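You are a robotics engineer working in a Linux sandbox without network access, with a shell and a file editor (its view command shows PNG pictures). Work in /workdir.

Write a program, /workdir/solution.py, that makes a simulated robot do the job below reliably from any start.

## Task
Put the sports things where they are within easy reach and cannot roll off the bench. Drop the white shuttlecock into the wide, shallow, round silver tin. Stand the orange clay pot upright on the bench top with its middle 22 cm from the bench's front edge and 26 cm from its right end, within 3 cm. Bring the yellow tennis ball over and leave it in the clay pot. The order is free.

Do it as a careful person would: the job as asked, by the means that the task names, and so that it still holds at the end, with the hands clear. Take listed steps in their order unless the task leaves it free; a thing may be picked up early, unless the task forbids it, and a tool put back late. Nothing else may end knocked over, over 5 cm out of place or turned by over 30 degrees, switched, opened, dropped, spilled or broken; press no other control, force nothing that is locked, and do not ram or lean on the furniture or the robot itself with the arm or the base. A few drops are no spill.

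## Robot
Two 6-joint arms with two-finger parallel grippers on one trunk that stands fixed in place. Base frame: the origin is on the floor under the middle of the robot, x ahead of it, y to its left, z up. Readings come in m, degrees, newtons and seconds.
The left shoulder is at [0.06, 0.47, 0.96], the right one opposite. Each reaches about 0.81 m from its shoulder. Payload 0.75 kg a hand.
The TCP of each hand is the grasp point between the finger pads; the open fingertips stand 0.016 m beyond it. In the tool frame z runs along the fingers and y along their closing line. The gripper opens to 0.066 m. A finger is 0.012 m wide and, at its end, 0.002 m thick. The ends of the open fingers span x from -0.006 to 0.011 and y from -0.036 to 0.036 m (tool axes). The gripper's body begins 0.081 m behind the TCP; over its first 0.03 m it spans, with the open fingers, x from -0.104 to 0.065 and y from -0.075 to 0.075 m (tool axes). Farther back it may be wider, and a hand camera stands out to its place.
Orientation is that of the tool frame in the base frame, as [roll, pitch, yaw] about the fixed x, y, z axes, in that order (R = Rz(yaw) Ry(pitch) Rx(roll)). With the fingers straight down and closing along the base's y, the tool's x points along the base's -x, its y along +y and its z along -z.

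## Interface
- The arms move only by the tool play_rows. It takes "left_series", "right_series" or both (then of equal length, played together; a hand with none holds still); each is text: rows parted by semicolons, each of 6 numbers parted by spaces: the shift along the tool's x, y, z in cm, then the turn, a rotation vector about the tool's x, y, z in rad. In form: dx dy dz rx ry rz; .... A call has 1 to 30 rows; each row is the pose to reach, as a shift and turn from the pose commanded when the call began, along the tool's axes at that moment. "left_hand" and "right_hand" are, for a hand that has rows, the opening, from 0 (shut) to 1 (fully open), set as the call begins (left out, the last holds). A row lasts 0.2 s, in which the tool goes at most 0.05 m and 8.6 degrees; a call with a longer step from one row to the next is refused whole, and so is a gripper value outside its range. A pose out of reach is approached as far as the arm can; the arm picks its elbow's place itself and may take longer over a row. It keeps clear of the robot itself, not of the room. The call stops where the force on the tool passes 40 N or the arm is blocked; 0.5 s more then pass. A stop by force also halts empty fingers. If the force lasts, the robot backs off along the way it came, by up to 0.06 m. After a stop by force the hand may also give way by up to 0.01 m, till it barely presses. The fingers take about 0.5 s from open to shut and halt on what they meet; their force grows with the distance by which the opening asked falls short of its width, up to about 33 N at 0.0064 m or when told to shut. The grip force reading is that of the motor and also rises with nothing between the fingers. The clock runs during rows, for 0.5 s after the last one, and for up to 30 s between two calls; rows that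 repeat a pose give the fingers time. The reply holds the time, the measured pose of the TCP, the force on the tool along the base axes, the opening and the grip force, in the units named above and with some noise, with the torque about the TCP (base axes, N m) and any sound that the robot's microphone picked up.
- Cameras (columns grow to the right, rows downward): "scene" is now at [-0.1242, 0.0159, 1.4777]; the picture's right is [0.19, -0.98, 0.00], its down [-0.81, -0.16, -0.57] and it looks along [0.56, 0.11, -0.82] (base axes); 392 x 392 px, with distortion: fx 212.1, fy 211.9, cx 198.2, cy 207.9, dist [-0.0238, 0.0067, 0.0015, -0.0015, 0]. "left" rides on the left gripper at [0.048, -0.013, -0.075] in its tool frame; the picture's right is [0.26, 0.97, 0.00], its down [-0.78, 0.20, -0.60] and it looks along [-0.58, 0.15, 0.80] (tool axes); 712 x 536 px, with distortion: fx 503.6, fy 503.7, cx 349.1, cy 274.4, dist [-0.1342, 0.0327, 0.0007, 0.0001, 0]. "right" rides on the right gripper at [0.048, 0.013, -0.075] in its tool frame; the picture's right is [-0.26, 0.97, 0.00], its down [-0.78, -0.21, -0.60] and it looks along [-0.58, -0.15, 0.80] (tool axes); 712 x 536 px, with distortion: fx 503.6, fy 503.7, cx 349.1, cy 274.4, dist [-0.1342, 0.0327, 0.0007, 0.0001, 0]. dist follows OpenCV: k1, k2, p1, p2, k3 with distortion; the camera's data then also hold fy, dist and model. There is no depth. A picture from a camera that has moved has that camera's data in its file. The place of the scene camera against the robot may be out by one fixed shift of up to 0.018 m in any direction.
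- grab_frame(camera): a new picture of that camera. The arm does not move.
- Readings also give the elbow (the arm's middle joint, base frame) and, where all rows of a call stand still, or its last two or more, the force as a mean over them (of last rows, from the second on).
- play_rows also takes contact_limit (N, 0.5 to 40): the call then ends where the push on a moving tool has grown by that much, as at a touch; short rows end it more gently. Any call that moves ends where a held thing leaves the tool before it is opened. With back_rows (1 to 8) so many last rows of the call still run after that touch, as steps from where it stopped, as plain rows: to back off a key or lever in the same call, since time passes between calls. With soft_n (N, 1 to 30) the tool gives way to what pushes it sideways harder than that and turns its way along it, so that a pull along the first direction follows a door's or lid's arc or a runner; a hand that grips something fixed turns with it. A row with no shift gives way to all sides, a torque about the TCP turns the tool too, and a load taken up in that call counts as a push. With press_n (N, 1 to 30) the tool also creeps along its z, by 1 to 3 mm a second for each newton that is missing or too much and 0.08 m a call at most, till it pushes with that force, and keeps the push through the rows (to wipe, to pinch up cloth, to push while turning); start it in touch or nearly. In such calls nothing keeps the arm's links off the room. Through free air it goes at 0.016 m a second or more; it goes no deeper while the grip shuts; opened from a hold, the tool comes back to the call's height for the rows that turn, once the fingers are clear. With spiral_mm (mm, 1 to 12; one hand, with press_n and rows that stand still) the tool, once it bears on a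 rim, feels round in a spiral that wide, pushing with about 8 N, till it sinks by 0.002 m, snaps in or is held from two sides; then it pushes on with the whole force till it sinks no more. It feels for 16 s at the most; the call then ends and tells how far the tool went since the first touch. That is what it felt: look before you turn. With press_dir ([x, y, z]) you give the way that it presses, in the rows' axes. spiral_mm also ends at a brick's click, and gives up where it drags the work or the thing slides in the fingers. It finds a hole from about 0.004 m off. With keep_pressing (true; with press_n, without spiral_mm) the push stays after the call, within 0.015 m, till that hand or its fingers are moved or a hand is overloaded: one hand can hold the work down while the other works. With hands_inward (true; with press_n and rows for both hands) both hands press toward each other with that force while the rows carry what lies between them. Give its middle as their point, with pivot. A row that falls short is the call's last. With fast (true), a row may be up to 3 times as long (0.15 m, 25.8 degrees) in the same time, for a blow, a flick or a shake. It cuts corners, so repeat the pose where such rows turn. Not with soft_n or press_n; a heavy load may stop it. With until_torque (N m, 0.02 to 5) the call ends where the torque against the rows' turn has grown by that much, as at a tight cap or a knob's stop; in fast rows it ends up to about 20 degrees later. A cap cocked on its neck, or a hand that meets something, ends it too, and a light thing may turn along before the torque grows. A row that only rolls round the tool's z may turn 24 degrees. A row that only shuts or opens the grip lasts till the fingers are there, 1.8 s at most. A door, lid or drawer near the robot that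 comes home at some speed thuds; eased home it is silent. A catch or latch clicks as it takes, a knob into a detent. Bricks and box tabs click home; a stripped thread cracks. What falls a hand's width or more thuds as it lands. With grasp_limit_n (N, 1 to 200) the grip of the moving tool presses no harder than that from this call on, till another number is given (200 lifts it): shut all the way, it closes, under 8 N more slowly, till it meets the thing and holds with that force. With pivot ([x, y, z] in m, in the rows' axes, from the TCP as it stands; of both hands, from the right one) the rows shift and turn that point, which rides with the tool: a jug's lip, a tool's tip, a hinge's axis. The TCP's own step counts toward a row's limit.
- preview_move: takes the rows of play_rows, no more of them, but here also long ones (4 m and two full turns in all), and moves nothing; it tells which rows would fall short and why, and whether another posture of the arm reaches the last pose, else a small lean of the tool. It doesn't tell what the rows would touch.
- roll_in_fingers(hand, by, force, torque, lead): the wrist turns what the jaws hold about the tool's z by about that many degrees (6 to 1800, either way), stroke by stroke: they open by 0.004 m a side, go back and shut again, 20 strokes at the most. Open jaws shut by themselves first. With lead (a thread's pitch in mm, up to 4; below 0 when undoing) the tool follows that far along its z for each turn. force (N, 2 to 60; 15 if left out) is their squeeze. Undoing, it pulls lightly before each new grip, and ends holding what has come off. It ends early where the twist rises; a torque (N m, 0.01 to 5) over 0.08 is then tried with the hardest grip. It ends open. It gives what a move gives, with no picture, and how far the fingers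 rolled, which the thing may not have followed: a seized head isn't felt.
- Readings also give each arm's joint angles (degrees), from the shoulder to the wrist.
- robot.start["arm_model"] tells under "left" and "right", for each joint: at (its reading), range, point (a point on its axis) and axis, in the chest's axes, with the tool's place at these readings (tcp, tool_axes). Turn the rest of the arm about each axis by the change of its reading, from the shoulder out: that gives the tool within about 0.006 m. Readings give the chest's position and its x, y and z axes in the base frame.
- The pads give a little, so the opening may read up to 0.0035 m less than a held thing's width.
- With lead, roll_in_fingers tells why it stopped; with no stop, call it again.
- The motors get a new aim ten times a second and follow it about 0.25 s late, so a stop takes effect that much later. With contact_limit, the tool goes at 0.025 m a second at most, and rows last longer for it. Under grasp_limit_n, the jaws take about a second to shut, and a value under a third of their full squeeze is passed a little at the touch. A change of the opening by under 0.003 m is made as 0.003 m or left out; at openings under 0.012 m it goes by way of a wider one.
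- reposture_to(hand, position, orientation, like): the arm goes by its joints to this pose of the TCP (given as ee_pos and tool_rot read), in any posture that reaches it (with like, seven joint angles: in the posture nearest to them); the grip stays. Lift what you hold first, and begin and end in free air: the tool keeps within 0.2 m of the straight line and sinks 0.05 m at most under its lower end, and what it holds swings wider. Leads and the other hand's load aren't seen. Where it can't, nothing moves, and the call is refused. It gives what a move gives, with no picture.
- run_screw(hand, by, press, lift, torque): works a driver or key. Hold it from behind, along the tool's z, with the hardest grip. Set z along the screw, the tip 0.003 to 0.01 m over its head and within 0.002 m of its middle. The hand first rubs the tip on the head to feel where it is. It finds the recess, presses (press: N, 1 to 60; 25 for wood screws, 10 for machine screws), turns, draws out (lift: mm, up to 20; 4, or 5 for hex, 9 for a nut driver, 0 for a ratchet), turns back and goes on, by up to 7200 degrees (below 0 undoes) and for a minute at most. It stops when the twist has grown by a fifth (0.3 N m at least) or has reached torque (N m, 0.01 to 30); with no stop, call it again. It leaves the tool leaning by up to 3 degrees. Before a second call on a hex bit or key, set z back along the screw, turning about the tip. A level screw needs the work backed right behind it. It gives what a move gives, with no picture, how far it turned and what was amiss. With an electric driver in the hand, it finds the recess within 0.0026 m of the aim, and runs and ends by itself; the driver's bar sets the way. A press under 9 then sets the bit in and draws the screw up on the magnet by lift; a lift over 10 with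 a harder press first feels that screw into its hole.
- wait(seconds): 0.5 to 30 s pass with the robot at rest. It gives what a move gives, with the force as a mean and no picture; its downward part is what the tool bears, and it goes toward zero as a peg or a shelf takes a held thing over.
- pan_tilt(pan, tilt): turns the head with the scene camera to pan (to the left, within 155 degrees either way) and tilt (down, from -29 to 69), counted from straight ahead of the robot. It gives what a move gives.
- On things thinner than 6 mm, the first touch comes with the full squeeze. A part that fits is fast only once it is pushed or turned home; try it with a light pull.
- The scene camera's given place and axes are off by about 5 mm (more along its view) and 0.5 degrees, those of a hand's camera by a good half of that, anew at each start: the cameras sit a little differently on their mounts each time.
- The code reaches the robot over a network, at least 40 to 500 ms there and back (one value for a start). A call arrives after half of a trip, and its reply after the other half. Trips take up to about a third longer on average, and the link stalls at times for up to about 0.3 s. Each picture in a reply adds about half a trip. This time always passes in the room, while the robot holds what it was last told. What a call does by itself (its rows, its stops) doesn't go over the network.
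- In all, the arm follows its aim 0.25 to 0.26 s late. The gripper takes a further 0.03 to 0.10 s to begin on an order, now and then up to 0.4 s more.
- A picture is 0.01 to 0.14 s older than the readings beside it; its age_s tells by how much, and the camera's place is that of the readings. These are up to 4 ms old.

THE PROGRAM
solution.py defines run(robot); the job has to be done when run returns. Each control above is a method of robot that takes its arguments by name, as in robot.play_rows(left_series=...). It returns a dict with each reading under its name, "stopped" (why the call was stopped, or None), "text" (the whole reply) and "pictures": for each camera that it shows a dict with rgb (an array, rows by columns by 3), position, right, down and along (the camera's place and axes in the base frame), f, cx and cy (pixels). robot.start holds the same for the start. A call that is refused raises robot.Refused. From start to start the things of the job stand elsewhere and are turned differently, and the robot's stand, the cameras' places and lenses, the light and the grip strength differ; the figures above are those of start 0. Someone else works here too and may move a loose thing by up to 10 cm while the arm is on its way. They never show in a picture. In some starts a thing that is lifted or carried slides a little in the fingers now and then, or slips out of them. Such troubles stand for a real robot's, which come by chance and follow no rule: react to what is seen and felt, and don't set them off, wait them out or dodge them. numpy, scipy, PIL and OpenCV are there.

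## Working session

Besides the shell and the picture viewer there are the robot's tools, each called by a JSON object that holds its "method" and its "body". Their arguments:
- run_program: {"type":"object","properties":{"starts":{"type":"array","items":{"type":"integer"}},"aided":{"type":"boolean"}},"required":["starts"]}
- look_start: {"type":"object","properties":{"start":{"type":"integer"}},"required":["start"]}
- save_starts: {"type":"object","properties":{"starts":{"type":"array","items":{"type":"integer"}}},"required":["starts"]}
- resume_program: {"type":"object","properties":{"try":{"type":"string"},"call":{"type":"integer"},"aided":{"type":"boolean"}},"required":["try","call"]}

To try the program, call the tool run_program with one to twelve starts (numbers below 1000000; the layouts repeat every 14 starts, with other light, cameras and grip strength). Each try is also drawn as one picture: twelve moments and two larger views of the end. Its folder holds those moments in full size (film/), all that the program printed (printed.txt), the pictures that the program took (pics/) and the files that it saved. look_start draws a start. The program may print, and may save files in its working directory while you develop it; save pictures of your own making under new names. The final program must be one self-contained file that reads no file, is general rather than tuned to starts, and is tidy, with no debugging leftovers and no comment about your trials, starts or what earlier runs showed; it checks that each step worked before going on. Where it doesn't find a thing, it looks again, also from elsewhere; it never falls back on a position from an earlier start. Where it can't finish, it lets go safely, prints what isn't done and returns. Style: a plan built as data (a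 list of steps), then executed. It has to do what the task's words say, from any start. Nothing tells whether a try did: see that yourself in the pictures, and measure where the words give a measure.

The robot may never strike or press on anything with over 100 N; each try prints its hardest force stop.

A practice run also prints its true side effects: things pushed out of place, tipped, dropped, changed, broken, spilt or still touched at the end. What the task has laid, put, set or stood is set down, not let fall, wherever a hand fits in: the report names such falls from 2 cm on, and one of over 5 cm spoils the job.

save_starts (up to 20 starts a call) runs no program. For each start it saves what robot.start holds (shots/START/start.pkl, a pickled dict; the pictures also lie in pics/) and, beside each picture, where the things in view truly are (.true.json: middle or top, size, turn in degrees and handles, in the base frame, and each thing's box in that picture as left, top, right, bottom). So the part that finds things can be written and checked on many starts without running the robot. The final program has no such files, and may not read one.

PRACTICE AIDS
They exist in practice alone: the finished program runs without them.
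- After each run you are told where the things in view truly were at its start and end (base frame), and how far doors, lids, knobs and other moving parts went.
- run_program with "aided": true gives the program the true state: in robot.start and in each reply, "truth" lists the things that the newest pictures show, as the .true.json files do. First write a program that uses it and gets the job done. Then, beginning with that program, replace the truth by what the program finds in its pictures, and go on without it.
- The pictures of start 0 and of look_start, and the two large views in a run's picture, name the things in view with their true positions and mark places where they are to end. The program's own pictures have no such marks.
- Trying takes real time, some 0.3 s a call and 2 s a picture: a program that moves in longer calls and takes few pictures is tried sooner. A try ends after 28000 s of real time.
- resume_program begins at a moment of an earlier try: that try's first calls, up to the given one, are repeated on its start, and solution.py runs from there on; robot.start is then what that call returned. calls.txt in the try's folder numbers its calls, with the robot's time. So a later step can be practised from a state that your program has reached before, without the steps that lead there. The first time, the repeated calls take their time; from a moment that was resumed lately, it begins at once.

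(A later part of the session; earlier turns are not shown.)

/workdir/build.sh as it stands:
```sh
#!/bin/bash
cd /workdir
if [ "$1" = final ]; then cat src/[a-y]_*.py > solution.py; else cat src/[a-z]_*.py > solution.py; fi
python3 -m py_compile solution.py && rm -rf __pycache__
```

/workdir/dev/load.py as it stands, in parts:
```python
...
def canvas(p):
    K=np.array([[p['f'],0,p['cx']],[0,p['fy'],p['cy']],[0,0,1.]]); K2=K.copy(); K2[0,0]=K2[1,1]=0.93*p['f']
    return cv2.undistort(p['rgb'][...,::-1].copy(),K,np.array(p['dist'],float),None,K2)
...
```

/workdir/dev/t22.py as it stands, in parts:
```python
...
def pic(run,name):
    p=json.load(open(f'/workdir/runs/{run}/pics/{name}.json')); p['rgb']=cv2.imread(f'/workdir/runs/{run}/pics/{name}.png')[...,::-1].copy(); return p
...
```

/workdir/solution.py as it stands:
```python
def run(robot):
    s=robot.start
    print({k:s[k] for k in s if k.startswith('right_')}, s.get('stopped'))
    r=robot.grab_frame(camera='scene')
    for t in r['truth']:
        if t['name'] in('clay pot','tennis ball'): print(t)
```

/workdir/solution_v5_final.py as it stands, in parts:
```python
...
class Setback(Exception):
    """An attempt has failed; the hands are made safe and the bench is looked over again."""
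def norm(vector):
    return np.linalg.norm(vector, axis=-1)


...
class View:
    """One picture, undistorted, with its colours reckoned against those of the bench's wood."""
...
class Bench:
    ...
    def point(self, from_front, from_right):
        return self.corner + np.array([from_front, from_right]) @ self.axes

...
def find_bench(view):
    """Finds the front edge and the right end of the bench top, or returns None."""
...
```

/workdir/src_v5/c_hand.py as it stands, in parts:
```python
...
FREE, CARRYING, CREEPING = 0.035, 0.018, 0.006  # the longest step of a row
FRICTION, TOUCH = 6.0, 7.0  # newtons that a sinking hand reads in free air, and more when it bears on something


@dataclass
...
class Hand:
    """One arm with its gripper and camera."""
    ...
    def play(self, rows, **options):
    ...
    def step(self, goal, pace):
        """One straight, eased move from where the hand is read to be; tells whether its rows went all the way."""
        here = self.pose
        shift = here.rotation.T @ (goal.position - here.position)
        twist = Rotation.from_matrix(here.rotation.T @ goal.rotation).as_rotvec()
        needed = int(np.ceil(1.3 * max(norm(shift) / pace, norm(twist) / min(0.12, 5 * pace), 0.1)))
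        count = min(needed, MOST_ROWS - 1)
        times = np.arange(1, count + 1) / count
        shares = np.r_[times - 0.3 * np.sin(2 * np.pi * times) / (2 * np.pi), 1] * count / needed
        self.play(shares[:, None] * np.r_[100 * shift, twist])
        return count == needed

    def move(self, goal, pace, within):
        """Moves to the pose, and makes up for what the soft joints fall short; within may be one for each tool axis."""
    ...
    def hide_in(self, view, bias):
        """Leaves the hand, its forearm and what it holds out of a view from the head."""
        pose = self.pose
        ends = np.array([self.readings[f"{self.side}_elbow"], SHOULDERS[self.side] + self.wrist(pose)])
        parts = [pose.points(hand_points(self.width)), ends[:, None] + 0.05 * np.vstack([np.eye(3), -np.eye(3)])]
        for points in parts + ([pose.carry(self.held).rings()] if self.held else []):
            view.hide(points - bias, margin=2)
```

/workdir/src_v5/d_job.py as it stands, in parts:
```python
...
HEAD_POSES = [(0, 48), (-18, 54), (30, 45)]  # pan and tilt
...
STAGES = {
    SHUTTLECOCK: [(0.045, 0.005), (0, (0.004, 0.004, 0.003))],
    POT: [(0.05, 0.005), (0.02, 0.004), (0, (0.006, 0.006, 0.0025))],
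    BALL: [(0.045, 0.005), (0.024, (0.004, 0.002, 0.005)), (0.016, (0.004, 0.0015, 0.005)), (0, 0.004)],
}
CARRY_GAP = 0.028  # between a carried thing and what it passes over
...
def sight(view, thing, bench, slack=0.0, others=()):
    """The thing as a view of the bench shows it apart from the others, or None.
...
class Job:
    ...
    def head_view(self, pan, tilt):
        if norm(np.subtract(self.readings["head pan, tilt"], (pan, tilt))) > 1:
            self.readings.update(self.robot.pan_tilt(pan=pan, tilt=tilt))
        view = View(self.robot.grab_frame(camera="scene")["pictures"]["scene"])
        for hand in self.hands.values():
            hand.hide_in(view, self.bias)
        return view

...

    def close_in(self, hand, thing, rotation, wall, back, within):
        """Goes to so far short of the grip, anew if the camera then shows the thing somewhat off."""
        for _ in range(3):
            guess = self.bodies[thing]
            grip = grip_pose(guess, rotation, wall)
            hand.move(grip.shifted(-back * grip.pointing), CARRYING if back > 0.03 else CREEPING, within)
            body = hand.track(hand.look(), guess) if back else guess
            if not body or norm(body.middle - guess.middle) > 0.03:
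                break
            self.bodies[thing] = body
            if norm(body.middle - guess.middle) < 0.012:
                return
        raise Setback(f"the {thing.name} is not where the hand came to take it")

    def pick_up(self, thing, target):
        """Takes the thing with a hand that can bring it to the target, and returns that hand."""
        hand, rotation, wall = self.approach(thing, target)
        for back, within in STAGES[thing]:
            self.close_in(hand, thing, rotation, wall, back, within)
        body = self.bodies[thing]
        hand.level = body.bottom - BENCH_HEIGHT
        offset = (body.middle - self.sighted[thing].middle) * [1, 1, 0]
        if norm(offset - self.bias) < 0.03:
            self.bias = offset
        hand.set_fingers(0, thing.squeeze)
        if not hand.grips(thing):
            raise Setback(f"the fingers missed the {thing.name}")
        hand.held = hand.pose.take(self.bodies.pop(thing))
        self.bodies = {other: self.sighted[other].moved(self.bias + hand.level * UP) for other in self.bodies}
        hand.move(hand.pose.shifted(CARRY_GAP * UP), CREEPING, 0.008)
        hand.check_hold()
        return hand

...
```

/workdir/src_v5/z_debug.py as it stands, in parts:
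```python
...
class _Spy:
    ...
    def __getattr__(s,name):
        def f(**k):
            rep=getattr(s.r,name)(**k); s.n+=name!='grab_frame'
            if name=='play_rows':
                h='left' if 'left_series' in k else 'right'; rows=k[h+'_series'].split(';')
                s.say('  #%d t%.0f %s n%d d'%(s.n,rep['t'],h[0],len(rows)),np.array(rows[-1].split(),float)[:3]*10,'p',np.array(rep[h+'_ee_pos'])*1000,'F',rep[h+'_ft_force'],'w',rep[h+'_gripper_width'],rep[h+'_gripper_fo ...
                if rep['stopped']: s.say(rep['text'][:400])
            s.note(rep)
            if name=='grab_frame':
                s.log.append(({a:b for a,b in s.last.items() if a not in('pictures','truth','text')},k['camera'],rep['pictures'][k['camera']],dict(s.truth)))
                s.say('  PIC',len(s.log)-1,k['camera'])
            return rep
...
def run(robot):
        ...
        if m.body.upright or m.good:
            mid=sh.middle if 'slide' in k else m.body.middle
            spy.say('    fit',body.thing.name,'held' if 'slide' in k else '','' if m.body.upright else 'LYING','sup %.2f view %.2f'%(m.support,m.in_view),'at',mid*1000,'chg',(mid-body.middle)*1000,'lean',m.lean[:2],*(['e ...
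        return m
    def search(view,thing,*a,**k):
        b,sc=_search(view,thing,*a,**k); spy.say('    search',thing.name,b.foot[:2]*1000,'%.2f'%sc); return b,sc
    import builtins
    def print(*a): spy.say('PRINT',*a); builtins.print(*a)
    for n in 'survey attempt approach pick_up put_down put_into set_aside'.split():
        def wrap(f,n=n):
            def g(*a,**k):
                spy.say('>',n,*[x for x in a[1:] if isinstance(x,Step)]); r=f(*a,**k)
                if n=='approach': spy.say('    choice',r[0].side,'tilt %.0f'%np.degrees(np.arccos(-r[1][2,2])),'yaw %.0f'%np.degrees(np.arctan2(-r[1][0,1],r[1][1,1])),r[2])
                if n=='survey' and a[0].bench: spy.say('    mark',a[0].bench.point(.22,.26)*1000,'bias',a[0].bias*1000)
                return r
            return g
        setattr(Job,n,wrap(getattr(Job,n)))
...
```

```bash
cd /workdir; ls runs/019_start4013/pics runs/019_start4013/film; python3 - <<'EOF'
import cv2,glob,numpy as np
f=sorted(glob.glob('/workdir/runs/019_start4013/pics/*scene.png'))[-1]
a=cv2.imread(f); b=cv2.imread('/workdir/runs/017_start4013/pics/087_scene.png')
im=np.hstack([cv2.resize(x[130:300,120:330],None,fx=4,fy=4,interpolation=cv2.INTER_CUBIC) for x in (b,a)])
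cv2.imwrite('/workdir/m1.png',im)
EOF
```

```text
runs/019_start4013/film:
00_0s.png
01_14s.png
02_29s.png
03_41s.png
04_52s.png
05_66s.png
06_75s.png
07_87s.png
08_98s.png
09_111s.png
10_129s.png
11_129s.png

runs/019_start4013/pics:
094_scene.json
094_scene.png
```

View /workdir/m1.png

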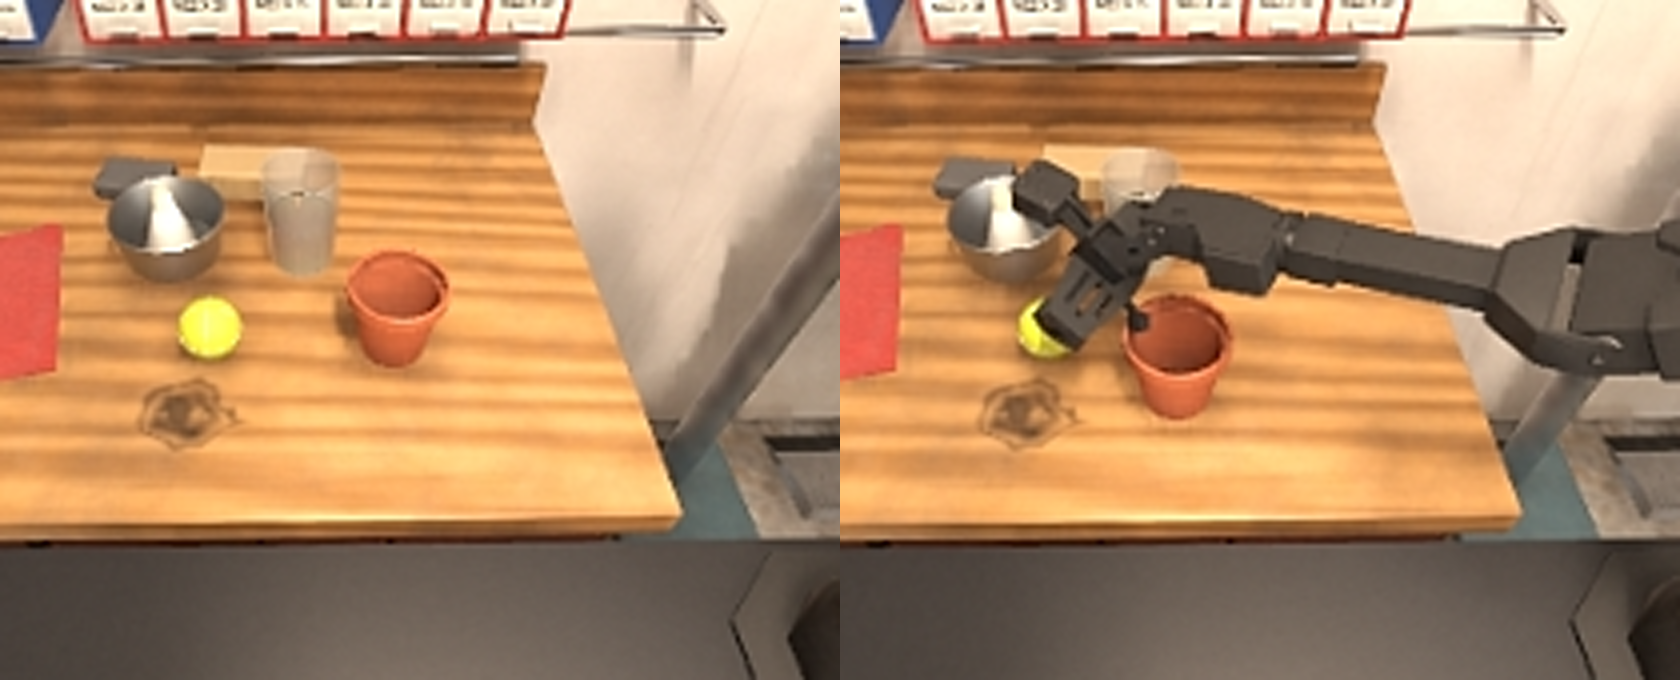

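```bash
cd /workdir; python3 - <<'EOF'
import re
p='src/d_job.py'; s=open(p).read()
s=s.replace('''    SHUTTLECOCK: [(0.045, 0.005), (0, (0.004, 0.004, 0.003))],
    POT: [(0.05, 0.005), (0.02, 0.004), (0, (0.006, 0.006, 0.0025))],
    BALL: [(0.045, 0.005), (0.024, (0.004, 0.002, 0.005)), (0.016, (0.004, 0.0015, 0.005)), (0, 0.004)],
''','''    SHUTTLECOCK: [(0.09, 0.015), (0.045, 0.005), (0, (0.004, 0.004, 0.003))],
    POT: [(0.05, 0.005), (0.02, 0.004), (0, (0.006, 0.006, 0.0025))],
    BALL: [(0.09, 0.015), (0.045, 0.005), (0.024, (0.004, 0.002, 0.005)), (0.016, (0.004, 0.0015, 0.005)), (0, 0.004)],
''')
s=s.replace('''    def close_in(self, hand, thing, rotation, wall, back, within):
''','''    def watch_others(self, thing):
        """Makes sure that the head shows no other thing at a new place, where it may be in the hand's way."""
        view = self.head_view(*HEAD_POSES[0])
        for last in self.sighted.values():
            others = [body for body in self.sighted.values() if body is not last]
            body = last.thing is not thing and sight(view, last.thing, self.bench, others=others)
            if body and 0.025 < norm((body.middle - last.middle)[:2]) < 0.14:
                raise Setback(f"the {last.thing.name} has been moved")

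    def close_in(self, hand, thing, rotation, wall, back, within):
''')
s=s.replace('''        for back, within in STAGES[thing]:
            self.close_in(''','''        for back, within in STAGES[thing]:
            self.watch_others(thing)
            self.close_in(''')
open(p,'w').write(s)
p='src/c_hand.py'; s=open(p).read()
s=s.replace('''FRICTION, TOUCH = 6.0, 7.0  # newtons that a sinking hand reads in free air, and more when it bears on something
''','''FRICTION, TOUCH = 6.0, 7.0  # newtons that a sinking hand reads in free air, and more when it bears on something
BUMP = 0.8  # newton metres; an empty hand that reads more has met something
''')
s=s.replace('''        self.play(shares[:, None] * np.r_[100 * shift, twist])
''','''        self.play(shares[:, None] * np.r_[100 * shift, twist])
        if not self.held and norm(self.readings[f"{self.side}_torque"]) > BUMP:
            raise Setback(f"something is in the {self.side} hand's way")
''')
open(p,'w').write(s)
p='src/z_debug.py'; s=open(p).read()
s=s.replace("""'F',rep[h+'_ft_force'],'w'""","""'F',rep[h+'_ft_force'],'T%.2f'%norm(rep[h+'_torque']),'w'""")
s=s.replace("'survey attempt approach pick_up","'survey attempt approach watch_others pick_up")
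open(p,'w').write(s)
EOF
cat > dev/t29.py <<'EOF'
exec(open('/workdir/dev/t22.py').read().split("if __name__")[0])
v0=View(pic('017_start4013','087_scene')); B=find_bench(View(pic('017_start4013','005_scene')))
S={}
for t in (TIN,POT,JUG,BALL): S[t]=sight(v0,t,B,0,S.values()); print(t.name,S[t].foot*1000)
r={'right_ee_pos': [0.3877, 0.0702, 0.9392], 'right_tool_rot': [-179.9, 34.9, -119.4], 'right_gripper_width': 0.066, 'right_elbow': [0.178, -0.2788, 1.167]}
v=View(pic('019_start4013','094_scene')); Hand(None,'right',r).hide_in(v,(np.array([0.395,0.102,0.893])-S[BALL].middle)*[1,1,0])
for t in (TIN,POT,JUG):
    t0=time.time(); b=sight(v,t,B,0,[x for x in S.values() if x.thing is not t]); print(t.name,b and b.foot*1000,time.time()-t0, search(v,t,B.point(.28,.55),.65,B.holds)[1])
im=canvas(pic('019_start4013','094_scene')); im=(im*(0.6+0.4*v.seen[...,None])).astype(np.uint8)
cv2.imwrite('/workdir/m1.png',cv2.resize(im[130:300,120:330],None,fx=4,fy=4,interpolation=cv2.INTER_CUBIC))
EOF
python3 dev/t29.py
```

```text
tin [564.9 180.5 860. ]
clay pot [407.  -88.3 860. ]
jug [558.5  16.2 860. ]
tennis ball [402.  115.2 860. ]
tin [605.2 237.8 860. ] 0.27928614616394043 0.5094663240015507
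clay pot [335.5 -24.1 860. ] 0.27318644523620605 0.6344337984919548
jug None 0.1340193748474121 0.3173809442669153
```

View /workdir/m1.png

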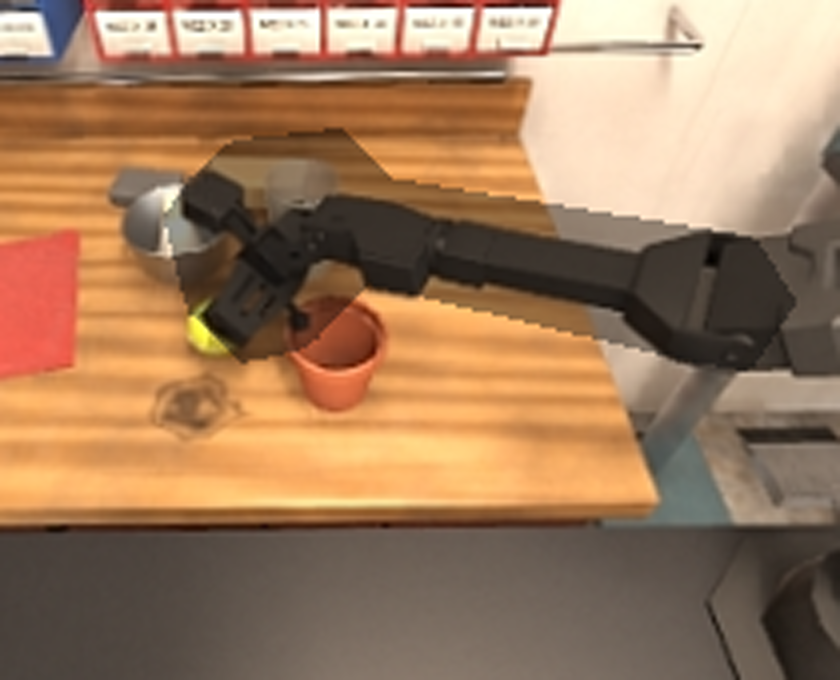

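```bash
cd /workdir; cat > hooks/watch.py <<'EOF'

def _prelude(spy):
    """dev only: alarms are logged, and raised only where the truth confirms them"""
    _w=Job.watch_others; _s=Job.survey; st={}; spy.watch=[]
    def s(j):
        _s(j); st.clear(); st.update({k:np.array(v['centre']) for k,v in spy.truth.items()})
    Job.survey=s
    def w(j,thing):
        try: _w(j,thing)
        except Setback as e:
            moved=[k for k,v in spy.truth.items() if k in st and k!=_NAMES[thing.name] and norm(st[k]-v['centre'])>0.02]
            spy.say('WATCH alarm',e,'truly moved',moved)
            if moved: raise
        finally:
            spy.watch.append((len(spy.log)-1,thing.name,{t.name:(b.foot,b.axis) for t,b in j.sighted.items()},j.bias,(j.bench.corner,j.bench.axes),dict(st)))
            _pk.dump(spy.watch,open('watch.pkl','wb'))
    Job.watch_others=w
EOF
cp hooks/watch.py src/z_hook.py; ./build.sh; rm src/z_hook.py; wc -l solution.py
```

```text
1164 solution.py
```

{"method": "run_program", "body": {"starts": [2100,2101,2102,2103,2104,2105,2106,2107,2108,2109,2110,2111], "aided": true}}

```text
start 2100: the program ran to its end; ended at 213 s after 124 calls; force stops 0; side effects: none; picture: runs/022_start2100/film.png
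truly, at the start (base frame, m): shuttlecock middle [0.287, 0.352, 0.902], turned -88.0 degrees; chain bath tin middle [0.461, 0.232, 0.89], turned -81.0 degrees; clay pot middle [0.567, -0.125, 0.907], turned -60.0 degrees; parts bench top top [0.43, 0.4, 0.86], turned -90.0 degrees; tennis ball middle [0.374, 0.1, 0.893], turned 85.0 degrees; oil measuring jug middle [0.54, 0.062, 0.925], turned -90.0 degrees; shop rag middle [0.47, 0.401, 0.861], its own corners [[0.339, 0.435, 0.861], [0.34, 0.433, 0.863], [0.575, 0.48, 0.863], [0.575, 0.482, 0.861]], 52% lying open; wax tin middle [0.29, 0.54, 0.873], turned -90.0 degrees; angles drawer middle [0.416, 0.03, 0.723], slid to 0.0 (shut 0.0, open 0.408)
truly, at the end (base frame, m): shuttlecock middle [0.467, 0.231, 0.906], turned -95.0 degrees; chain bath tin middle [0.461, 0.232, 0.89], turned -80.0 degrees; clay pot middle [0.401, -0.038, 0.907], turned -52.0 degrees; parts bench top top [0.43, 0.4, 0.86], turned -90.0 degrees; tennis ball middle [0.4, -0.039, 0.898], turned 114.0 degrees; wax tin middle [0.29, 0.54, 0.873], turned -90.0 degrees; wax pad middle [0.288, 0.675, 0.874]; empty soda can middle [0.31, 0.75, 0.921], turned -90.0 degrees; drill press chuck guard middle [0.395, -0.757, 1.208], turned to 0.0 degrees (shut 0.0, open 100.0); shop rag middle [0.47, 0.401, 0.861], its own corners [[0.339, 0.435, 0.861], [0.34, 0.433, 0.863], [0.575, 0.48, 0.863], [0.575, 0.482, 0.861]], 52% lying open; drill press chuck middle [0.46, -0.75, 1.135], turned to 0.0 degrees (shut 0.0, open 360.0)
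truly, parts that move: angles drawer slides from 0 (shut) to 408 (open) mm: 0 at the start, 0 to 0 on the way, 0 at the end; knobs drawer slides from 0 (shut) to 408 (open) mm: 0 at the start, 0 to 0 on the way, 0 at the end; M12 x 16 drawer slides from 0 (shut) to 115 (open) mm: 0 at the start, 0 to 0 on the way, 0 at the end; M10 x 16 drawer slides from 0 (shut) to 115 (open) mm: 0 at the start, 0 to 0 on the way, 0 at the end; 32 mm bearing drawer slides from 0 (shut) to 115 (open) mm: 0 at the start, 0 to 0 on the way, 0 at the end; M12 x 20 drawer slides from 0 (shut) to 115 (open) mm: 0 at the start, 0 to 0 on the way, 0 at the end; M10 x 20 drawer slides from 0 (shut) to 115 (open) mm: 0 at the start, 0 to 0 on the way, 0 at the end; M8 x 16 drawer slides from 0 (shut) to 115 (open) mm: 0 at the start, 0 to 0 on the way, 0 at the end
All done.

start 2101: the program ran to its end; ended at 206 s after 123 calls; force stops 0; side effects: none; picture: runs/022_start2101/film.png
truly, at the start (base frame, m): shuttlecock middle [0.303, 0.165, 0.902], turned -111.0 degrees; chain bath tin middle [0.523, 0.162, 0.89], turned 124.0 degrees; clay pot middle [0.56, -0.148, 0.907], turned 0.0 degrees; parts bench top top [0.43, 0.35, 0.86], turned -90.0 degrees; tennis ball middle [0.303, -0.002, 0.893], turned -6.0 degrees; oil measuring jug middle [0.523, -0.02, 0.925], turned -90.0 degrees; shop rag middle [0.47, 0.351, 0.861], its own corners [[0.339, 0.385, 0.861], [0.34, 0.383, 0.863], [0.575, 0.43, 0.863], [0.575, 0.432, 0.861]], 52% lying open
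truly, at the end (base frame, m): shuttlecock middle [0.526, 0.164, 0.906], turned -94.0 degrees; chain bath tin middle [0.523, 0.162, 0.89], turned 124.0 degrees; clay pot middle [0.408, -0.092, 0.907], turned 16.0 degrees; parts bench top top [0.43, 0.35, 0.86], turned -90.0 degrees; tennis ball middle [0.408, -0.093, 0.898], turned 40.0 degrees; empty soda can middle [0.31, 0.7, 0.921], turned -90.0 degrees; wax pad middle [0.288, 0.625, 0.874]; wax tin middle [0.29, 0.49, 0.873], turned -90.0 degrees; empty soda can middle [0.31, 0.8, 0.921], turned -90.0 degrees; shop rag middle [0.47, 0.351, 0.861], its own corners [[0.339, 0.385, 0.861], [0.34, 0.383, 0.863], [0.575, 0.43, 0.863], [0.575, 0.432, 0.861]], 52% lying open
truly, parts that move: angles drawer slides from 0 (shut) to 408 (open) mm: 0 at the start, 0 to 0 on the way, 0 at the end; M12 x 16 drawer slides from 0 (shut) to 115 (open) mm: 0 at the start, 0 to 0 on the way, 0 at the end; M12 x 20 drawer slides from 0 (shut) to 115 (open) mm: 0 at the start, 0 to 0 on the way, 0 at the end; M10 x 16 drawer slides from 0 (shut) to 115 (open) mm: 0 at the start, 0 to 0 on the way, 0 at the end; M10 x 20 drawer slides from 0 (shut) to 115 (open) mm: 0 at the start, 0 to 0 on the way, 0 at the end; M12 x 25 drawer slides from 0 (shut) to 115 (open) mm: 0 at the start, 0 to 0 on the way, 0 at the end; M10 x 25 drawer slides from 0 (shut) to 115 (open) mm: 0 at the start, 0 to 0 on the way, 0 at the end; M8 x 16 drawer slides from 0 (shut) to 115 (open) mm: 0 at the start, 0 to 0 on the way, 0 at the end
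All done.

start 2102: the program ran to its end; ended at 253 s after 155 calls; force stops 0; side effects: none; picture: runs/022_start2102/film.png
truly, at the start (base frame, m): shuttlecock middle [0.421, 0.158, 0.902], turned -71.0 degrees; chain bath tin middle [0.549, 0.13, 0.89], turned 88.0 degrees; clay pot middle [0.553, -0.257, 0.907], turned 172.0 degrees; parts bench top top [0.43, 0.3, 0.86], turned -90.0 degrees; tennis ball middle [0.341, 0.056, 0.893], turned -94.0 degrees; oil measuring jug middle [0.54, -0.049, 0.925], turned -90.0 degrees; shop rag middle [0.47, 0.301, 0.861], its own corners [[0.339, 0.335, 0.861], [0.34, 0.333, 0.863], [0.575, 0.38, 0.863], [0.575, 0.382, 0.861]], 52% lying open; wax tin middle [0.29, 0.44, 0.873], turned -90.0 degrees; angles drawer middle [0.416, -0.07, 0.723], slid to 0.0 (shut 0.0, open 0.408)
truly, at the end (base frame, m): shuttlecock middle [0.554, 0.135, 0.906], turned -102.0 degrees; chain bath tin middle [0.549, 0.13, 0.89], turned 88.0 degrees; clay pot middle [0.415, -0.144, 0.907], turned -159.0 degrees; parts bench top top [0.43, 0.3, 0.86], turned -90.0 degrees; tennis ball middle [0.415, -0.145, 0.898], turned -112.0 degrees; empty soda can middle [0.31, 0.65, 0.921], turned -90.0 degrees; wax pad middle [0.288, 0.575, 0.874]; wax tin middle [0.29, 0.44, 0.873], turned -90.0 degrees; empty soda can middle [0.31, 0.75, 0.921], turned -90.0 degrees
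truly, parts that move: angles drawer slides from 0 (shut) to 408 (open) mm: 0 at the start, 0 to 0 on the way, 0 at the end; knobs drawer slides from 0 (shut) to 408 (open) mm: 0 at the start, 0 to 0 on the way, 0 at the end; M12 x 16 drawer slides from 0 (shut) to 115 (open) mm: 0 at the start, 0 to 0 on the way, 0 at the end; 32 mm bearing drawer slides from 0 (shut) to 115 (open) mm: 0 at the start, 0 to 0 on the way, 0 at the end; M10 x 16 drawer slides from 0 (shut) to 115 (open) mm: 0 at the start, 0 to 0 on the way, 0 at the end; M16 washer drawer slides from 0 (shut) to 115 (open) mm: 0 at the start, 0 to 0 on the way, 0 at the end; M12 x 20 drawer slides from 0 (shut) to 115 (open) mm: 0 at the start, 0 to 0 on the way, 0 at the end; M12 x 25 drawer slides from 0 (shut) to 115 (open) mm: 0 at the start, 0 to 0 on the way, 0 at the end
Setback: the shuttlecock is not where the hand came to take it
All done.

start 2103: the program ran to its end; ended at 258 s after 149 calls; force stops 0; side effects: none; picture: runs/022_start2103/film.png
truly, at the start (base frame, m): shuttlecock middle [0.317, 0.15, 0.902], turned 18.0 degrees; chain bath tin middle [0.537, 0.112, 0.89], turned -119.0 degrees; clay pot middle [0.491, -0.316, 0.907], turned -93.0 degrees; parts bench top top [0.43, 0.3, 0.86], turned -90.0 degrees; tennis ball middle [0.374, 0.007, 0.893], turned 20.0 degrees; oil measuring jug middle [0.54, -0.042, 0.925], turned -90.0 degrees; shop rag middle [0.47, 0.301, 0.861], its own corners [[0.339, 0.335, 0.861], [0.34, 0.333, 0.863], [0.575, 0.38, 0.863], [0.575, 0.382, 0.861]], 52% lying open; wax tin middle [0.29, 0.44, 0.873], turned -90.0 degrees
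truly, at the end (base frame, m): shuttlecock middle [0.54, 0.111, 0.906], turned 31.0 degrees; chain bath tin middle [0.537, 0.112, 0.89], turned -119.0 degrees; clay pot middle [0.419, -0.138, 0.907], turned -70.0 degrees; parts bench top top [0.43, 0.3, 0.86], turned -90.0 degrees; tennis ball middle [0.418, -0.138, 0.898], turned -13.0 degrees; empty soda can middle [0.31, 0.65, 0.921], turned -90.0 degrees; wax pad middle [0.288, 0.575, 0.874]; wax tin middle [0.29, 0.44, 0.873], turned -90.0 degrees; empty soda can middle [0.31, 0.75, 0.921], turned -90.0 degrees
truly, parts that move: angles drawer slides from 0 (shut) to 408 (open) mm: 0 at the start, 0 to 0 on the way, 0 at the end; M12 x 16 drawer slides from 0 (shut) to 115 (open) mm: 0 at the start, 0 to 0 on the way, 0 at the end; M12 x 20 drawer slides from 0 (shut) to 115 (open) mm: 0 at the start, 0 to 0 on the way, 0 at the end; M10 x 16 drawer slides from 0 (shut) to 115 (open) mm: 0 at the start, 0 to 0 on the way, 0 at the end; M10 x 20 drawer slides from 0 (shut) to 115 (open) mm: 0 at the start, 0 to 0 on the way, 0 at the end; M12 x 25 drawer slides from 0 (shut) to 115 (open) mm: 0 at the start, 0 to 0 on the way, 0 at the end; 32 mm bearing drawer slides from 0 (shut) to 115 (open) mm: 0 at the start, 0 to 0 on the way, 0 at the end; M10 x 25 drawer slides from 0 (shut) to 115 (open) mm: 0 at the start, 0 to 0 on the way, 0 at the end
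solution.py:1132: RuntimeWarning: invalid value encountered in arccos
  if n=='approach': spy.say('    choice',r[0].side,'tilt %.0f'%np.degrees(np.arccos(-r[1][2,2])),'yaw %.0f'%np.degrees(np.arctan2(-r[1][0,1],r[1][1,1])),r[2])
Setback: the clay pot has been moved
All done.

start 2104: the program ran to its end; ended at 252 s after 142 calls; force stops 0; side effects: none; picture: runs/022_start2104/film.png
truly, at the start (base frame, m): shuttlecock middle [0.377, 0.187, 0.902], turned 56.0 degrees; chain bath tin middle [0.519, 0.241, 0.89], turned 175.0 degrees; clay pot middle [0.533, -0.141, 0.907], turned -77.0 degrees; parts bench top top [0.43, 0.4, 0.86], turned -90.0 degrees; tennis ball middle [0.348, 0.079, 0.893], turned 89.0 degrees; oil measuring jug middle [0.57, 0.03, 0.925], turned -90.0 degrees; shop rag middle [0.47, 0.401, 0.861], its own corners [[0.339, 0.435, 0.861], [0.34, 0.433, 0.863], [0.575, 0.48, 0.863], [0.575, 0.482, 0.861]], 52% lying open
truly, at the end (base frame, m): shuttlecock middle [0.516, 0.242, 0.906], turned 80.0 degrees; chain bath tin middle [0.519, 0.241, 0.89], turned 175.0 degrees; clay pot middle [0.418, -0.041, 0.907], turned -52.0 degrees; parts bench top top [0.43, 0.4, 0.86], turned -90.0 degrees; tennis ball middle [0.418, -0.04, 0.898], turned 107.0 degrees; wax tin middle [0.29, 0.54, 0.873], turned -90.0 degrees; wax pad middle [0.288, 0.675, 0.874]; empty soda can middle [0.31, 0.75, 0.921], turned -90.0 degrees; empty soda can middle [0.31, 0.85, 0.921], turned -90.0 degrees; drill press chuck guard middle [0.395, -0.757, 1.208], turned to 0.0 degrees (shut 0.0, open 100.0); shop rag middle [0.47, 0.401, 0.861], its own corners [[0.339, 0.435, 0.861], [0.34, 0.433, 0.863], [0.575, 0.48, 0.863],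 [0.575, 0.482, 0.861]], 52% lying open; drill press chuck middle [0.46, -0.75, 1.135], turned to 0.0 degrees (shut 0.0, open 360.0)
truly, parts that move: drill press chuck guard turns from 0 (shut) to 100 (open) degrees: 0 at the start, 0 to 0 on the way, 0 at the end; drill press chuck turns from 0 (shut) to 360 (open) degrees: 0 at the start, 0 to 0 on the way, 0 at the end; angles drawer slides from 0 (shut) to 408 (open) mm: 0 at the start, 0 to 0 on the way, 0 at the end; M12 x 20 drawer slides from 0 (shut) to 115 (open) mm: 0 at the start, 0 to 0 on the way, 0 at the end; M12 x 16 drawer slides from 0 (shut) to 115 (open) mm: 0 at the start, 0 to 0 on the way, 0 at the end; M10 x 20 drawer slides from 0 (shut) to 115 (open) mm: 0 at the start, 0 to 0 on the way, 0 at the end; M12 x 25 drawer slides from 0 (shut) to 115 (open) mm: 0 at the start, 0 to 0 on the way, 0 at the end; M10 x 16 drawer slides from 0 (shut) to 115 (open) mm: 0 at the start, 0 to 0 on the way, 0 at the end
Setback: the shuttlecock slipped out of the fingers
All done.

start 2105: the program ran to its end; ended at 235 s after 139 calls; force stops 0; side effects: none; picture: runs/022_start2105/film.png
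truly, at the start (base frame, m): shuttlecock middle [0.385, 0.114, 0.902], turned 49.0 degrees; chain bath tin middle [0.52, 0.127, 0.89], turned -90.0 degrees; clay pot middle [0.599, -0.262, 0.907], turned -78.0 degrees; parts bench top top [0.43, 0.3, 0.86], turned -90.0 degrees; tennis ball middle [0.39, 0.002, 0.893], turned -24.0 degrees; oil measuring jug middle [0.54, -0.033, 0.925], turned -90.0 degrees; shop rag middle [0.47, 0.301, 0.861], its own corners [[0.339, 0.335, 0.861], [0.34, 0.333, 0.863], [0.575, 0.38, 0.863], [0.575, 0.382, 0.861]], 52% lying open
truly, at the end (base frame, m): shuttlecock middle [0.527, 0.127, 0.906], turned 58.0 degrees; chain bath tin middle [0.52, 0.127, 0.89], turned -90.0 degrees; clay pot middle [0.402, -0.136, 0.907], turned -57.0 degrees; parts bench top top [0.43, 0.3, 0.86], turned -90.0 degrees; tennis ball middle [0.401, -0.134, 0.898], turned -35.0 degrees; empty soda can middle [0.31, 0.65, 0.921], turned -90.0 degrees; wax pad middle [0.288, 0.575, 0.874]; wax tin middle [0.29, 0.44, 0.873], turned -90.0 degrees; empty soda can middle [0.31, 0.75, 0.921], turned -90.0 degrees
truly, parts that move: angles drawer slides from 0 (shut) to 408 (open) mm: 0 at the start, 0 to 0 on the way, 0 at the end; M12 x 16 drawer slides from 0 (shut) to 115 (open) mm: 0 at the start, 0 to 0 on the way, 0 at the end; M12 x 20 drawer slides from 0 (shut) to 115 (open) mm: 0 at the start, 0 to 0 on the way, 0 at the end; M10 x 16 drawer slides from 0 (shut) to 115 (open) mm: 0 at the start, 0 to 0 on the way, 0 at the end; M10 x 20 drawer slides from 0 (shut) to 115 (open) mm: 0 at the start, 0 to 0 on the way, 0 at the end; M12 x 25 drawer slides from 0 (shut) to 115 (open) mm: 0 at the start, 0 to 0 on the way, 0 at the end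; M8 x 16 drawer slides from 0 (shut) to 115 (open) mm: 0 at the start, 0 to 0 on the way, 0 at the end; M8 x 20 drawer slides from 0 (shut) to 115 (open) mm: 0 at the start, 0 to 0 on the way, 0 at the end
Setback: the shuttlecock slipped out of the fingers
All done.

start 2106: the program ran to its end; ended at 188 s after 115 calls; force stops 0; side effects: none; picture: runs/022_start2106/film.png
truly, at the start (base frame, m): shuttlecock middle [0.32, 0.081, 0.902], turned 114.0 degrees; chain bath tin middle [0.547, 0.177, 0.89], turned -179.0 degrees; clay pot middle [0.459, -0.175, 0.907], turned -126.0 degrees; parts bench top top [0.43, 0.35, 0.86], turned -90.0 degrees; tennis ball middle [0.44, 0.029, 0.893], turned -85.0 degrees; oil measuring jug middle [0.54, 0.016, 0.925], turned -90.0 degrees; shop rag middle [0.47, 0.351, 0.861], its own corners [[0.339, 0.385, 0.861], [0.34, 0.383, 0.863], [0.575, 0.43, 0.863], [0.575, 0.432, 0.861]], 52% lying open
truly, at the end (base frame, m): shuttlecock middle [0.555, 0.176, 0.906], turned 133.0 degrees; chain bath tin middle [0.547, 0.177, 0.89], turned -179.0 degrees; clay pot middle [0.409, -0.092, 0.907], turned -116.0 degrees; parts bench top top [0.43, 0.35, 0.86], turned -90.0 degrees; tennis ball middle [0.41, -0.091, 0.898], turned -34.0 degrees; empty soda can middle [0.31, 0.7, 0.921], turned -90.0 degrees; wax pad middle [0.288, 0.625, 0.874]; wax tin middle [0.29, 0.49, 0.873], turned -90.0 degrees; empty soda can middle [0.31, 0.8, 0.921], turned -90.0 degrees; shop rag middle [0.47, 0.351, 0.861], its own corners [[0.339, 0.385, 0.861], [0.34, 0.383, 0.863], [0.575, 0.43, 0.863], [0.575, 0.432, 0.861]], 52% lying open
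truly, parts that move: angles drawer slides from 0 (shut) to 408 (open) mm: 0 at the start, 0 to 0 on the way, 0 at the end; M12 x 20 drawer slides from 0 (shut) to 115 (open) mm: 0 at the start, 0 to 0 on the way, 0 at the end; M12 x 25 drawer slides from 0 (shut) to 115 (open) mm: 0 at the start, 0 to 0 on the way, 0 at the end; M10 x 20 drawer slides from 0 (shut) to 115 (open) mm: 0 at the start, 0 to 0 on the way, 0 at the end; M12 x 16 drawer slides from 0 (shut) to 115 (open) mm: 0 at the start, 0 to 0 on the way, 0 at the end; M10 x 25 drawer slides from 0 (shut) to 115 (open) mm: 0 at the start, 0 to 0 on the way, 0 at the end; M10 x 16 drawer slides from 0 (shut) to 115 (open) mm: 0 at the start, 0 to 0 on the way, 0 at the end; M8 x 20 drawer slides from 0 (shut) to 115 (open) mm: 0 at the start, 0 to 0 on the way, 0 at the end
All done.

start 2107: the program ran to its end; ended at 228 s after 118 calls; force stops 0; side effects: none; picture: runs/022_start2107/film.png
truly, at the start (base frame, m): shuttlecock middle [0.34, 0.142, 0.902], turned -101.0 degrees; chain bath tin middle [0.505, 0.12, 0.89], turned 29.0 degrees; clay pot middle [0.519, -0.211, 0.907], turned -81.0 degrees; parts bench top top [0.43, 0.3, 0.86], turned -90.0 degrees; tennis ball middle [0.355, -0.022, 0.893], turned -1.0 degrees; oil measuring jug middle [0.54, -0.049, 0.925], turned -90.0 degrees; shop rag middle [0.47, 0.301, 0.861], its own corners [[0.339, 0.335, 0.861], [0.34, 0.333, 0.863], [0.575, 0.38, 0.863], [0.575, 0.382, 0.861]], 52% lying open; wax tin middle [0.29, 0.44, 0.873], turned -90.0 degrees
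truly, at the end (base frame, m): shuttlecock middle [0.509, 0.122, 0.906], turned -89.0 degrees; chain bath tin middle [0.505, 0.12, 0.89], turned 29.0 degrees; clay pot middle [0.41, -0.146, 0.907], turned -69.0 degrees; parts bench top top [0.43, 0.3, 0.86], turned -90.0 degrees; tennis ball middle [0.409, -0.147, 0.898], turned -33.0 degrees; empty soda can middle [0.31, 0.65, 0.921], turned -90.0 degrees; wax pad middle [0.288, 0.575, 0.874]; wax tin middle [0.29, 0.44, 0.873], turned -90.0 degrees; empty soda can middle [0.31, 0.75, 0.921], turned -90.0 degrees
truly, parts that move: angles drawer slides from 0 (shut) to 408 (open) mm: 0 at the start, 0 to 0 on the way, 0 at the end; M12 x 16 drawer slides from 0 (shut) to 115 (open) mm: 0 at the start, 0 to 0 on the way, 0 at the end; M12 x 20 drawer slides from 0 (shut) to 115 (open) mm: 0 at the start, 0 to 0 on the way, 0 at the end; M10 x 16 drawer slides from 0 (shut) to 115 (open) mm: 0 at the start, 0 to 0 on the way, 0 at the end; M10 x 20 drawer slides from 0 (shut) to 115 (open) mm: 0 at the start, 0 to 0 on the way, 0 at the end; M12 x 25 drawer slides from 0 (shut) to 115 (open) mm: 0 at the start, 0 to 0 on the way, 0 at the end; 32 mm bearing drawer slides from 0 (shut) to 115 (open) mm: 0 at the start, 0 to 0 on the way, 0 at the end; M10 x 25 drawer slides from 0 (shut) to 115 (open) mm: 0 at the start, 0 to 0 on the way, 0 at the end
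All done.

start 2108: the program ran to its end; ended at 205 s after 118 calls; force stops 0; side effects: none; picture: runs/022_start2108/film.png
truly, at the start (base frame, m): shuttlecock middle [0.26, 0.186, 0.902], turned 55.0 degrees; chain bath tin middle [0.543, 0.17, 0.89], turned 96.0 degrees; clay pot middle [0.46, -0.238, 0.907], turned 91.0 degrees; parts bench top top [0.43, 0.35, 0.86], turned -90.0 degrees; tennis ball middle [0.411, 0.147, 0.893], turned 85.0 degrees; oil measuring jug middle [0.519, -0.02, 0.925], turned -90.0 degrees; shop rag middle [0.47, 0.351, 0.861], its own corners [[0.339, 0.385, 0.861], [0.34, 0.383, 0.863], [0.575, 0.43, 0.863], [0.575, 0.432, 0.861]], 52% lying open
truly, at the end (base frame, m): shuttlecock middle [0.547, 0.168, 0.906], turned 77.0 degrees; chain bath tin middle [0.543, 0.17, 0.89], turned 96.0 degrees; clay pot middle [0.406, -0.095, 0.907], turned 105.0 degrees; parts bench top top [0.43, 0.35, 0.86], turned -90.0 degrees; tennis ball middle [0.406, -0.095, 0.898], turned 66.0 degrees; empty soda can middle [0.31, 0.7, 0.921], turned -90.0 degrees; wax pad middle [0.288, 0.625, 0.874]; wax tin middle [0.29, 0.49, 0.873], turned -90.0 degrees; empty soda can middle [0.31, 0.8, 0.921], turned -90.0 degrees; shop rag middle [0.47, 0.351, 0.861], its own corners [[0.339, 0.385, 0.861], [0.34, 0.383, 0.863], [0.575, 0.43, 0.863], [0.575, 0.432, 0.861]], 52% lying open
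truly, parts that move: drill press chuck guard turns from 0 (shut) to 100 (open) degrees: 0 at the start, 0 to 0 on the way, 0 at the end; angles drawer slides from 0 (shut) to 408 (open) mm: 0 at the start, 0 to 0 on the way, 0 at the end; M12 x 16 drawer slides from 0 (shut) to 115 (open) mm: 0 at the start, 0 to 0 on the way, 0 at the end; M12 x 20 drawer slides from 0 (shut) to 115 (open) mm: 0 at the start, 0 to 0 on the way, 0 at the end; M10 x 16 drawer slides from 0 (shut) to 115 (open) mm: 0 at the start, 0 to 0 on the way, 0 at the end; M10 x 20 drawer slides from 0 (shut) to 115 (open) mm: 0 at the start, 0 to 0 on the way, 0 at the end; 32 mm bearing drawer slides from 0 (shut) to 115 (open) mm: 0 at the start, 0 to 0 on the way, 0 at the end; M12 x 25 drawer slides from 0 (shut) to 115 (open) mm: 0 at the start, 0 to 0 on the way, 0 at the end
All done.

start 2109: the program ran to its end; ended at 202 s after 117 calls; force stops 0; side effects: none; picture: runs/022_start2109/film.png
truly, at the start (base frame, m): shuttlecock middle [0.417, 0.211, 0.902], turned 47.0 degrees; chain bath tin middle [0.555, 0.165, 0.89], turned -3.0 degrees; clay pot middle [0.615, -0.215, 0.907], turned -49.0 degrees; parts bench top top [0.43, 0.35, 0.86], turned -90.0 degrees; tennis ball middle [0.395, 0.102, 0.893], turned 1.0 degrees; oil measuring jug middle [0.54, 0.003, 0.925], turned -90.0 degrees; shop rag middle [0.47, 0.351, 0.861], its own corners [[0.339, 0.385, 0.861], [0.34, 0.383, 0.863], [0.575, 0.43, 0.863], [0.575, 0.432, 0.861]], 52% lying open
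truly, at the end (base frame, m): shuttlecock middle [0.553, 0.161, 0.906], turned 49.0 degrees; chain bath tin middle [0.555, 0.165, 0.89], turned -3.0 degrees; clay pot middle [0.426, -0.079, 0.907], turned -27.0 degrees; parts bench top top [0.43, 0.35, 0.86], turned -90.0 degrees; tennis ball middle [0.427, -0.078, 0.898], turned 3.0 degrees; empty soda can middle [0.31, 0.7, 0.921], turned -90.0 degrees; wax pad middle [0.288, 0.625, 0.874]; wax tin middle [0.29, 0.49, 0.873], turned -90.0 degrees; empty soda can middle [0.31, 0.8, 0.921], turned -90.0 degrees; shop rag middle [0.47, 0.351, 0.861], its own corners [[0.339, 0.385, 0.861], [0.34, 0.383, 0.863], [0.575, 0.43, 0.863], [0.575, 0.432, 0.861]], 52% lying open
truly, parts that move: drill press chuck guard turns from 0 (shut) to 100 (open) degrees: 0 at the start, 0 to 0 on the way, 0 at the end; knobs drawer slides from 0 (shut) to 408 (open) mm: 0 at the start, 0 to 0 on the way, 0 at the end; angles drawer slides from 0 (shut) to 408 (open) mm: 0 at the start, 0 to 0 on the way, 0 at the end; M12 x 16 drawer slides from 0 (shut) to 115 (open) mm: 0 at the start, 0 to 0 on the way, 0 at the end; 32 mm bearing drawer slides from 0 (shut) to 115 (open) mm: 0 at the start, 0 to 0 on the way, 0 at the end; M10 x 16 drawer slides from 0 (shut) to 115 (open) mm: 0 at the start, 0 to 0 on the way, 0 at the end; M12 x 20 drawer slides from 0 (shut) to 115 (open) mm: 0 at the start, 0 to 0 on the way, 0 at the end; M10 x 20 drawer slides from 0 (shut) to 115 (open) mm: 0 at the start, 0 to 0 on the way, 0 at the end
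All done.

start 2110: the program ran to its end; ended at 199 s after 124 calls; force stops 0; side effects: none; picture: runs/022_start2110/film.png
truly, at the start (base frame, m): shuttlecock middle [0.296, 0.258, 0.902], turned -150.0 degrees; chain bath tin middle [0.549, 0.19, 0.89], turned -90.0 degrees; clay pot middle [0.618, -0.191, 0.907], turned 166.0 degrees; parts bench top top [0.43, 0.4, 0.86], turned -90.0 degrees; tennis ball middle [0.358, 0.117, 0.893], turned 141.0 degrees; oil measuring jug middle [0.569, 0.03, 0.925], turned -90.0 degrees
truly, at the end (base frame, m): shuttlecock middle [0.558, 0.194, 0.906], turned -138.0 degrees; chain bath tin middle [0.549, 0.19, 0.89], turned -90.0 degrees; clay pot middle [0.418, -0.04, 0.907], turned -153.0 degrees; parts bench top top [0.43, 0.4, 0.86], turned -90.0 degrees; tennis ball middle [0.419, -0.041, 0.898], turned 130.0 degrees; wax tin middle [0.29, 0.54, 0.873], turned -90.0 degrees; wax pad middle [0.288, 0.675, 0.874]; empty soda can middle [0.31, 0.75, 0.921], turned -90.0 degrees; empty soda can middle [0.31, 0.85, 0.921], turned -90.0 degrees; drill press chuck guard middle [0.395, -0.757, 1.208], turned to 0.0 degrees (shut 0.0, open 100.0); shop rag middle [0.47, 0.401, 0.861], its own corners [[0.339, 0.435, 0.861], [0.34, 0.433, 0.863], [0.575, 0.48, 0.863], [0.575, 0.482, 0.861]], 52% lying open; drill press chuck middle [0.46, -0.75, 1.135], turned to 0.0 degrees (shut 0.0, open 360.0)
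truly, parts that move: drill press chuck guard turns from 0 (shut) to 100 (open) degrees: 0 at the start, 0 to 0 on the way, 0 at the end; drill press chuck turns from 0 (shut) to 360 (open) degrees: 0 at the start, 0 to 0 on the way, 0 at the end; drill press quill slides from 0 (shut) to 80 (open) mm: -0 at the start, -0 to -0 on the way, -0 at the end; angles drawer slides from 0 (shut) to 408 (open) mm: 0 at the start, 0 to 0 on the way, 0 at the end; M12 x 16 drawer slides from 0 (shut) to 115 (open) mm: 0 at the start, 0 to 0 on the way, 0 at the end; M12 x 20 drawer slides from 0 (shut) to 115 (open) mm: 0 at the start, 0 to 0 on the way, 0 at the end; M10 x 16 drawer slides from 0 (shut) to 115 (open) mm: 0 at the start, 0 to 0 on the way, 0 at the end; M10 x 20 drawer slides from 0 (shut) to 115 (open) mm: 0 at the start, 0 to 0 on the way, 0 at the end
All done.

start 2111: the program ran to its end; ended at 211 s after 130 calls; force stops 0; side effects: none; picture: runs/022_start2111/film.png
truly, at the start (base frame, m): shuttlecock middle [0.393, 0.105, 0.902], turned 148.0 degrees; chain bath tin middle [0.52, 0.116, 0.89], turned -90.0 degrees; clay pot middle [0.617, -0.253, 0.907], turned -50.0 degrees; parts bench top top [0.43, 0.3, 0.86], turned -90.0 degrees; tennis ball middle [0.422, -0.007, 0.893], turned -91.0 degrees; oil measuring jug middle [0.54, -0.044, 0.925], turned -90.0 degrees; shop rag middle [0.47, 0.301, 0.861], its own corners [[0.339, 0.335, 0.861], [0.34, 0.333, 0.863], [0.575, 0.38, 0.863], [0.575, 0.382, 0.861]], 52% lying open; angles drawer middle [0.416, -0.07, 0.723], slid to 0.0 (shut 0.0, open 0.408)
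truly, at the end (base frame, m): shuttlecock middle [0.524, 0.113, 0.906], turned 168.0 degrees; chain bath tin middle [0.52, 0.116, 0.89], turned -90.0 degrees; clay pot middle [0.415, -0.141, 0.907], turned -26.0 degrees; parts bench top top [0.43, 0.3, 0.86], turned -90.0 degrees; tennis ball middle [0.416, -0.141, 0.898], turned -38.0 degrees; empty soda can middle [0.31, 0.65, 0.921], turned -90.0 degrees; wax pad middle [0.288, 0.575, 0.874]; wax tin middle [0.29, 0.44, 0.873], turned -90.0 degrees; empty soda can middle [0.31, 0.75, 0.921], turned -90.0 degrees
truly, parts that move: angles drawer slides from 0 (shut) to 408 (open) mm: 0 at the start, 0 to 0 on the way, 0 at the end; M12 x 16 drawer slides from 0 (shut) to 115 (open) mm: 0 at the start, 0 to 0 on the way, 0 at the end; M12 x 20 drawer slides from 0 (shut) to 115 (open) mm: 0 at the start, 0 to 0 on the way, 0 at the end; M10 x 16 drawer slides from 0 (shut) to 115 (open) mm: 0 at the start, 0 to 0 on the way, 0 at the end; M10 x 20 drawer slides from 0 (shut) to 115 (open) mm: 0 at the start, 0 to 0 on the way, 0 at the end; M12 x 25 drawer slides from 0 (shut) to 115 (open) mm: 0 at the start, 0 to 0 on the way, 0 at the end; M8 x 16 drawer slides from 0 (shut) to 115 (open) mm: 0 at the start, 0 to 0 on the way, 0 at the end; M10 x 25 drawer slides from 0 (shut) to 115 (open) mm: 0 at the start, 0 to 0 on the way, 0 at the end
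Setback: the shuttlecock is not where the hand came to take it
All done.
```

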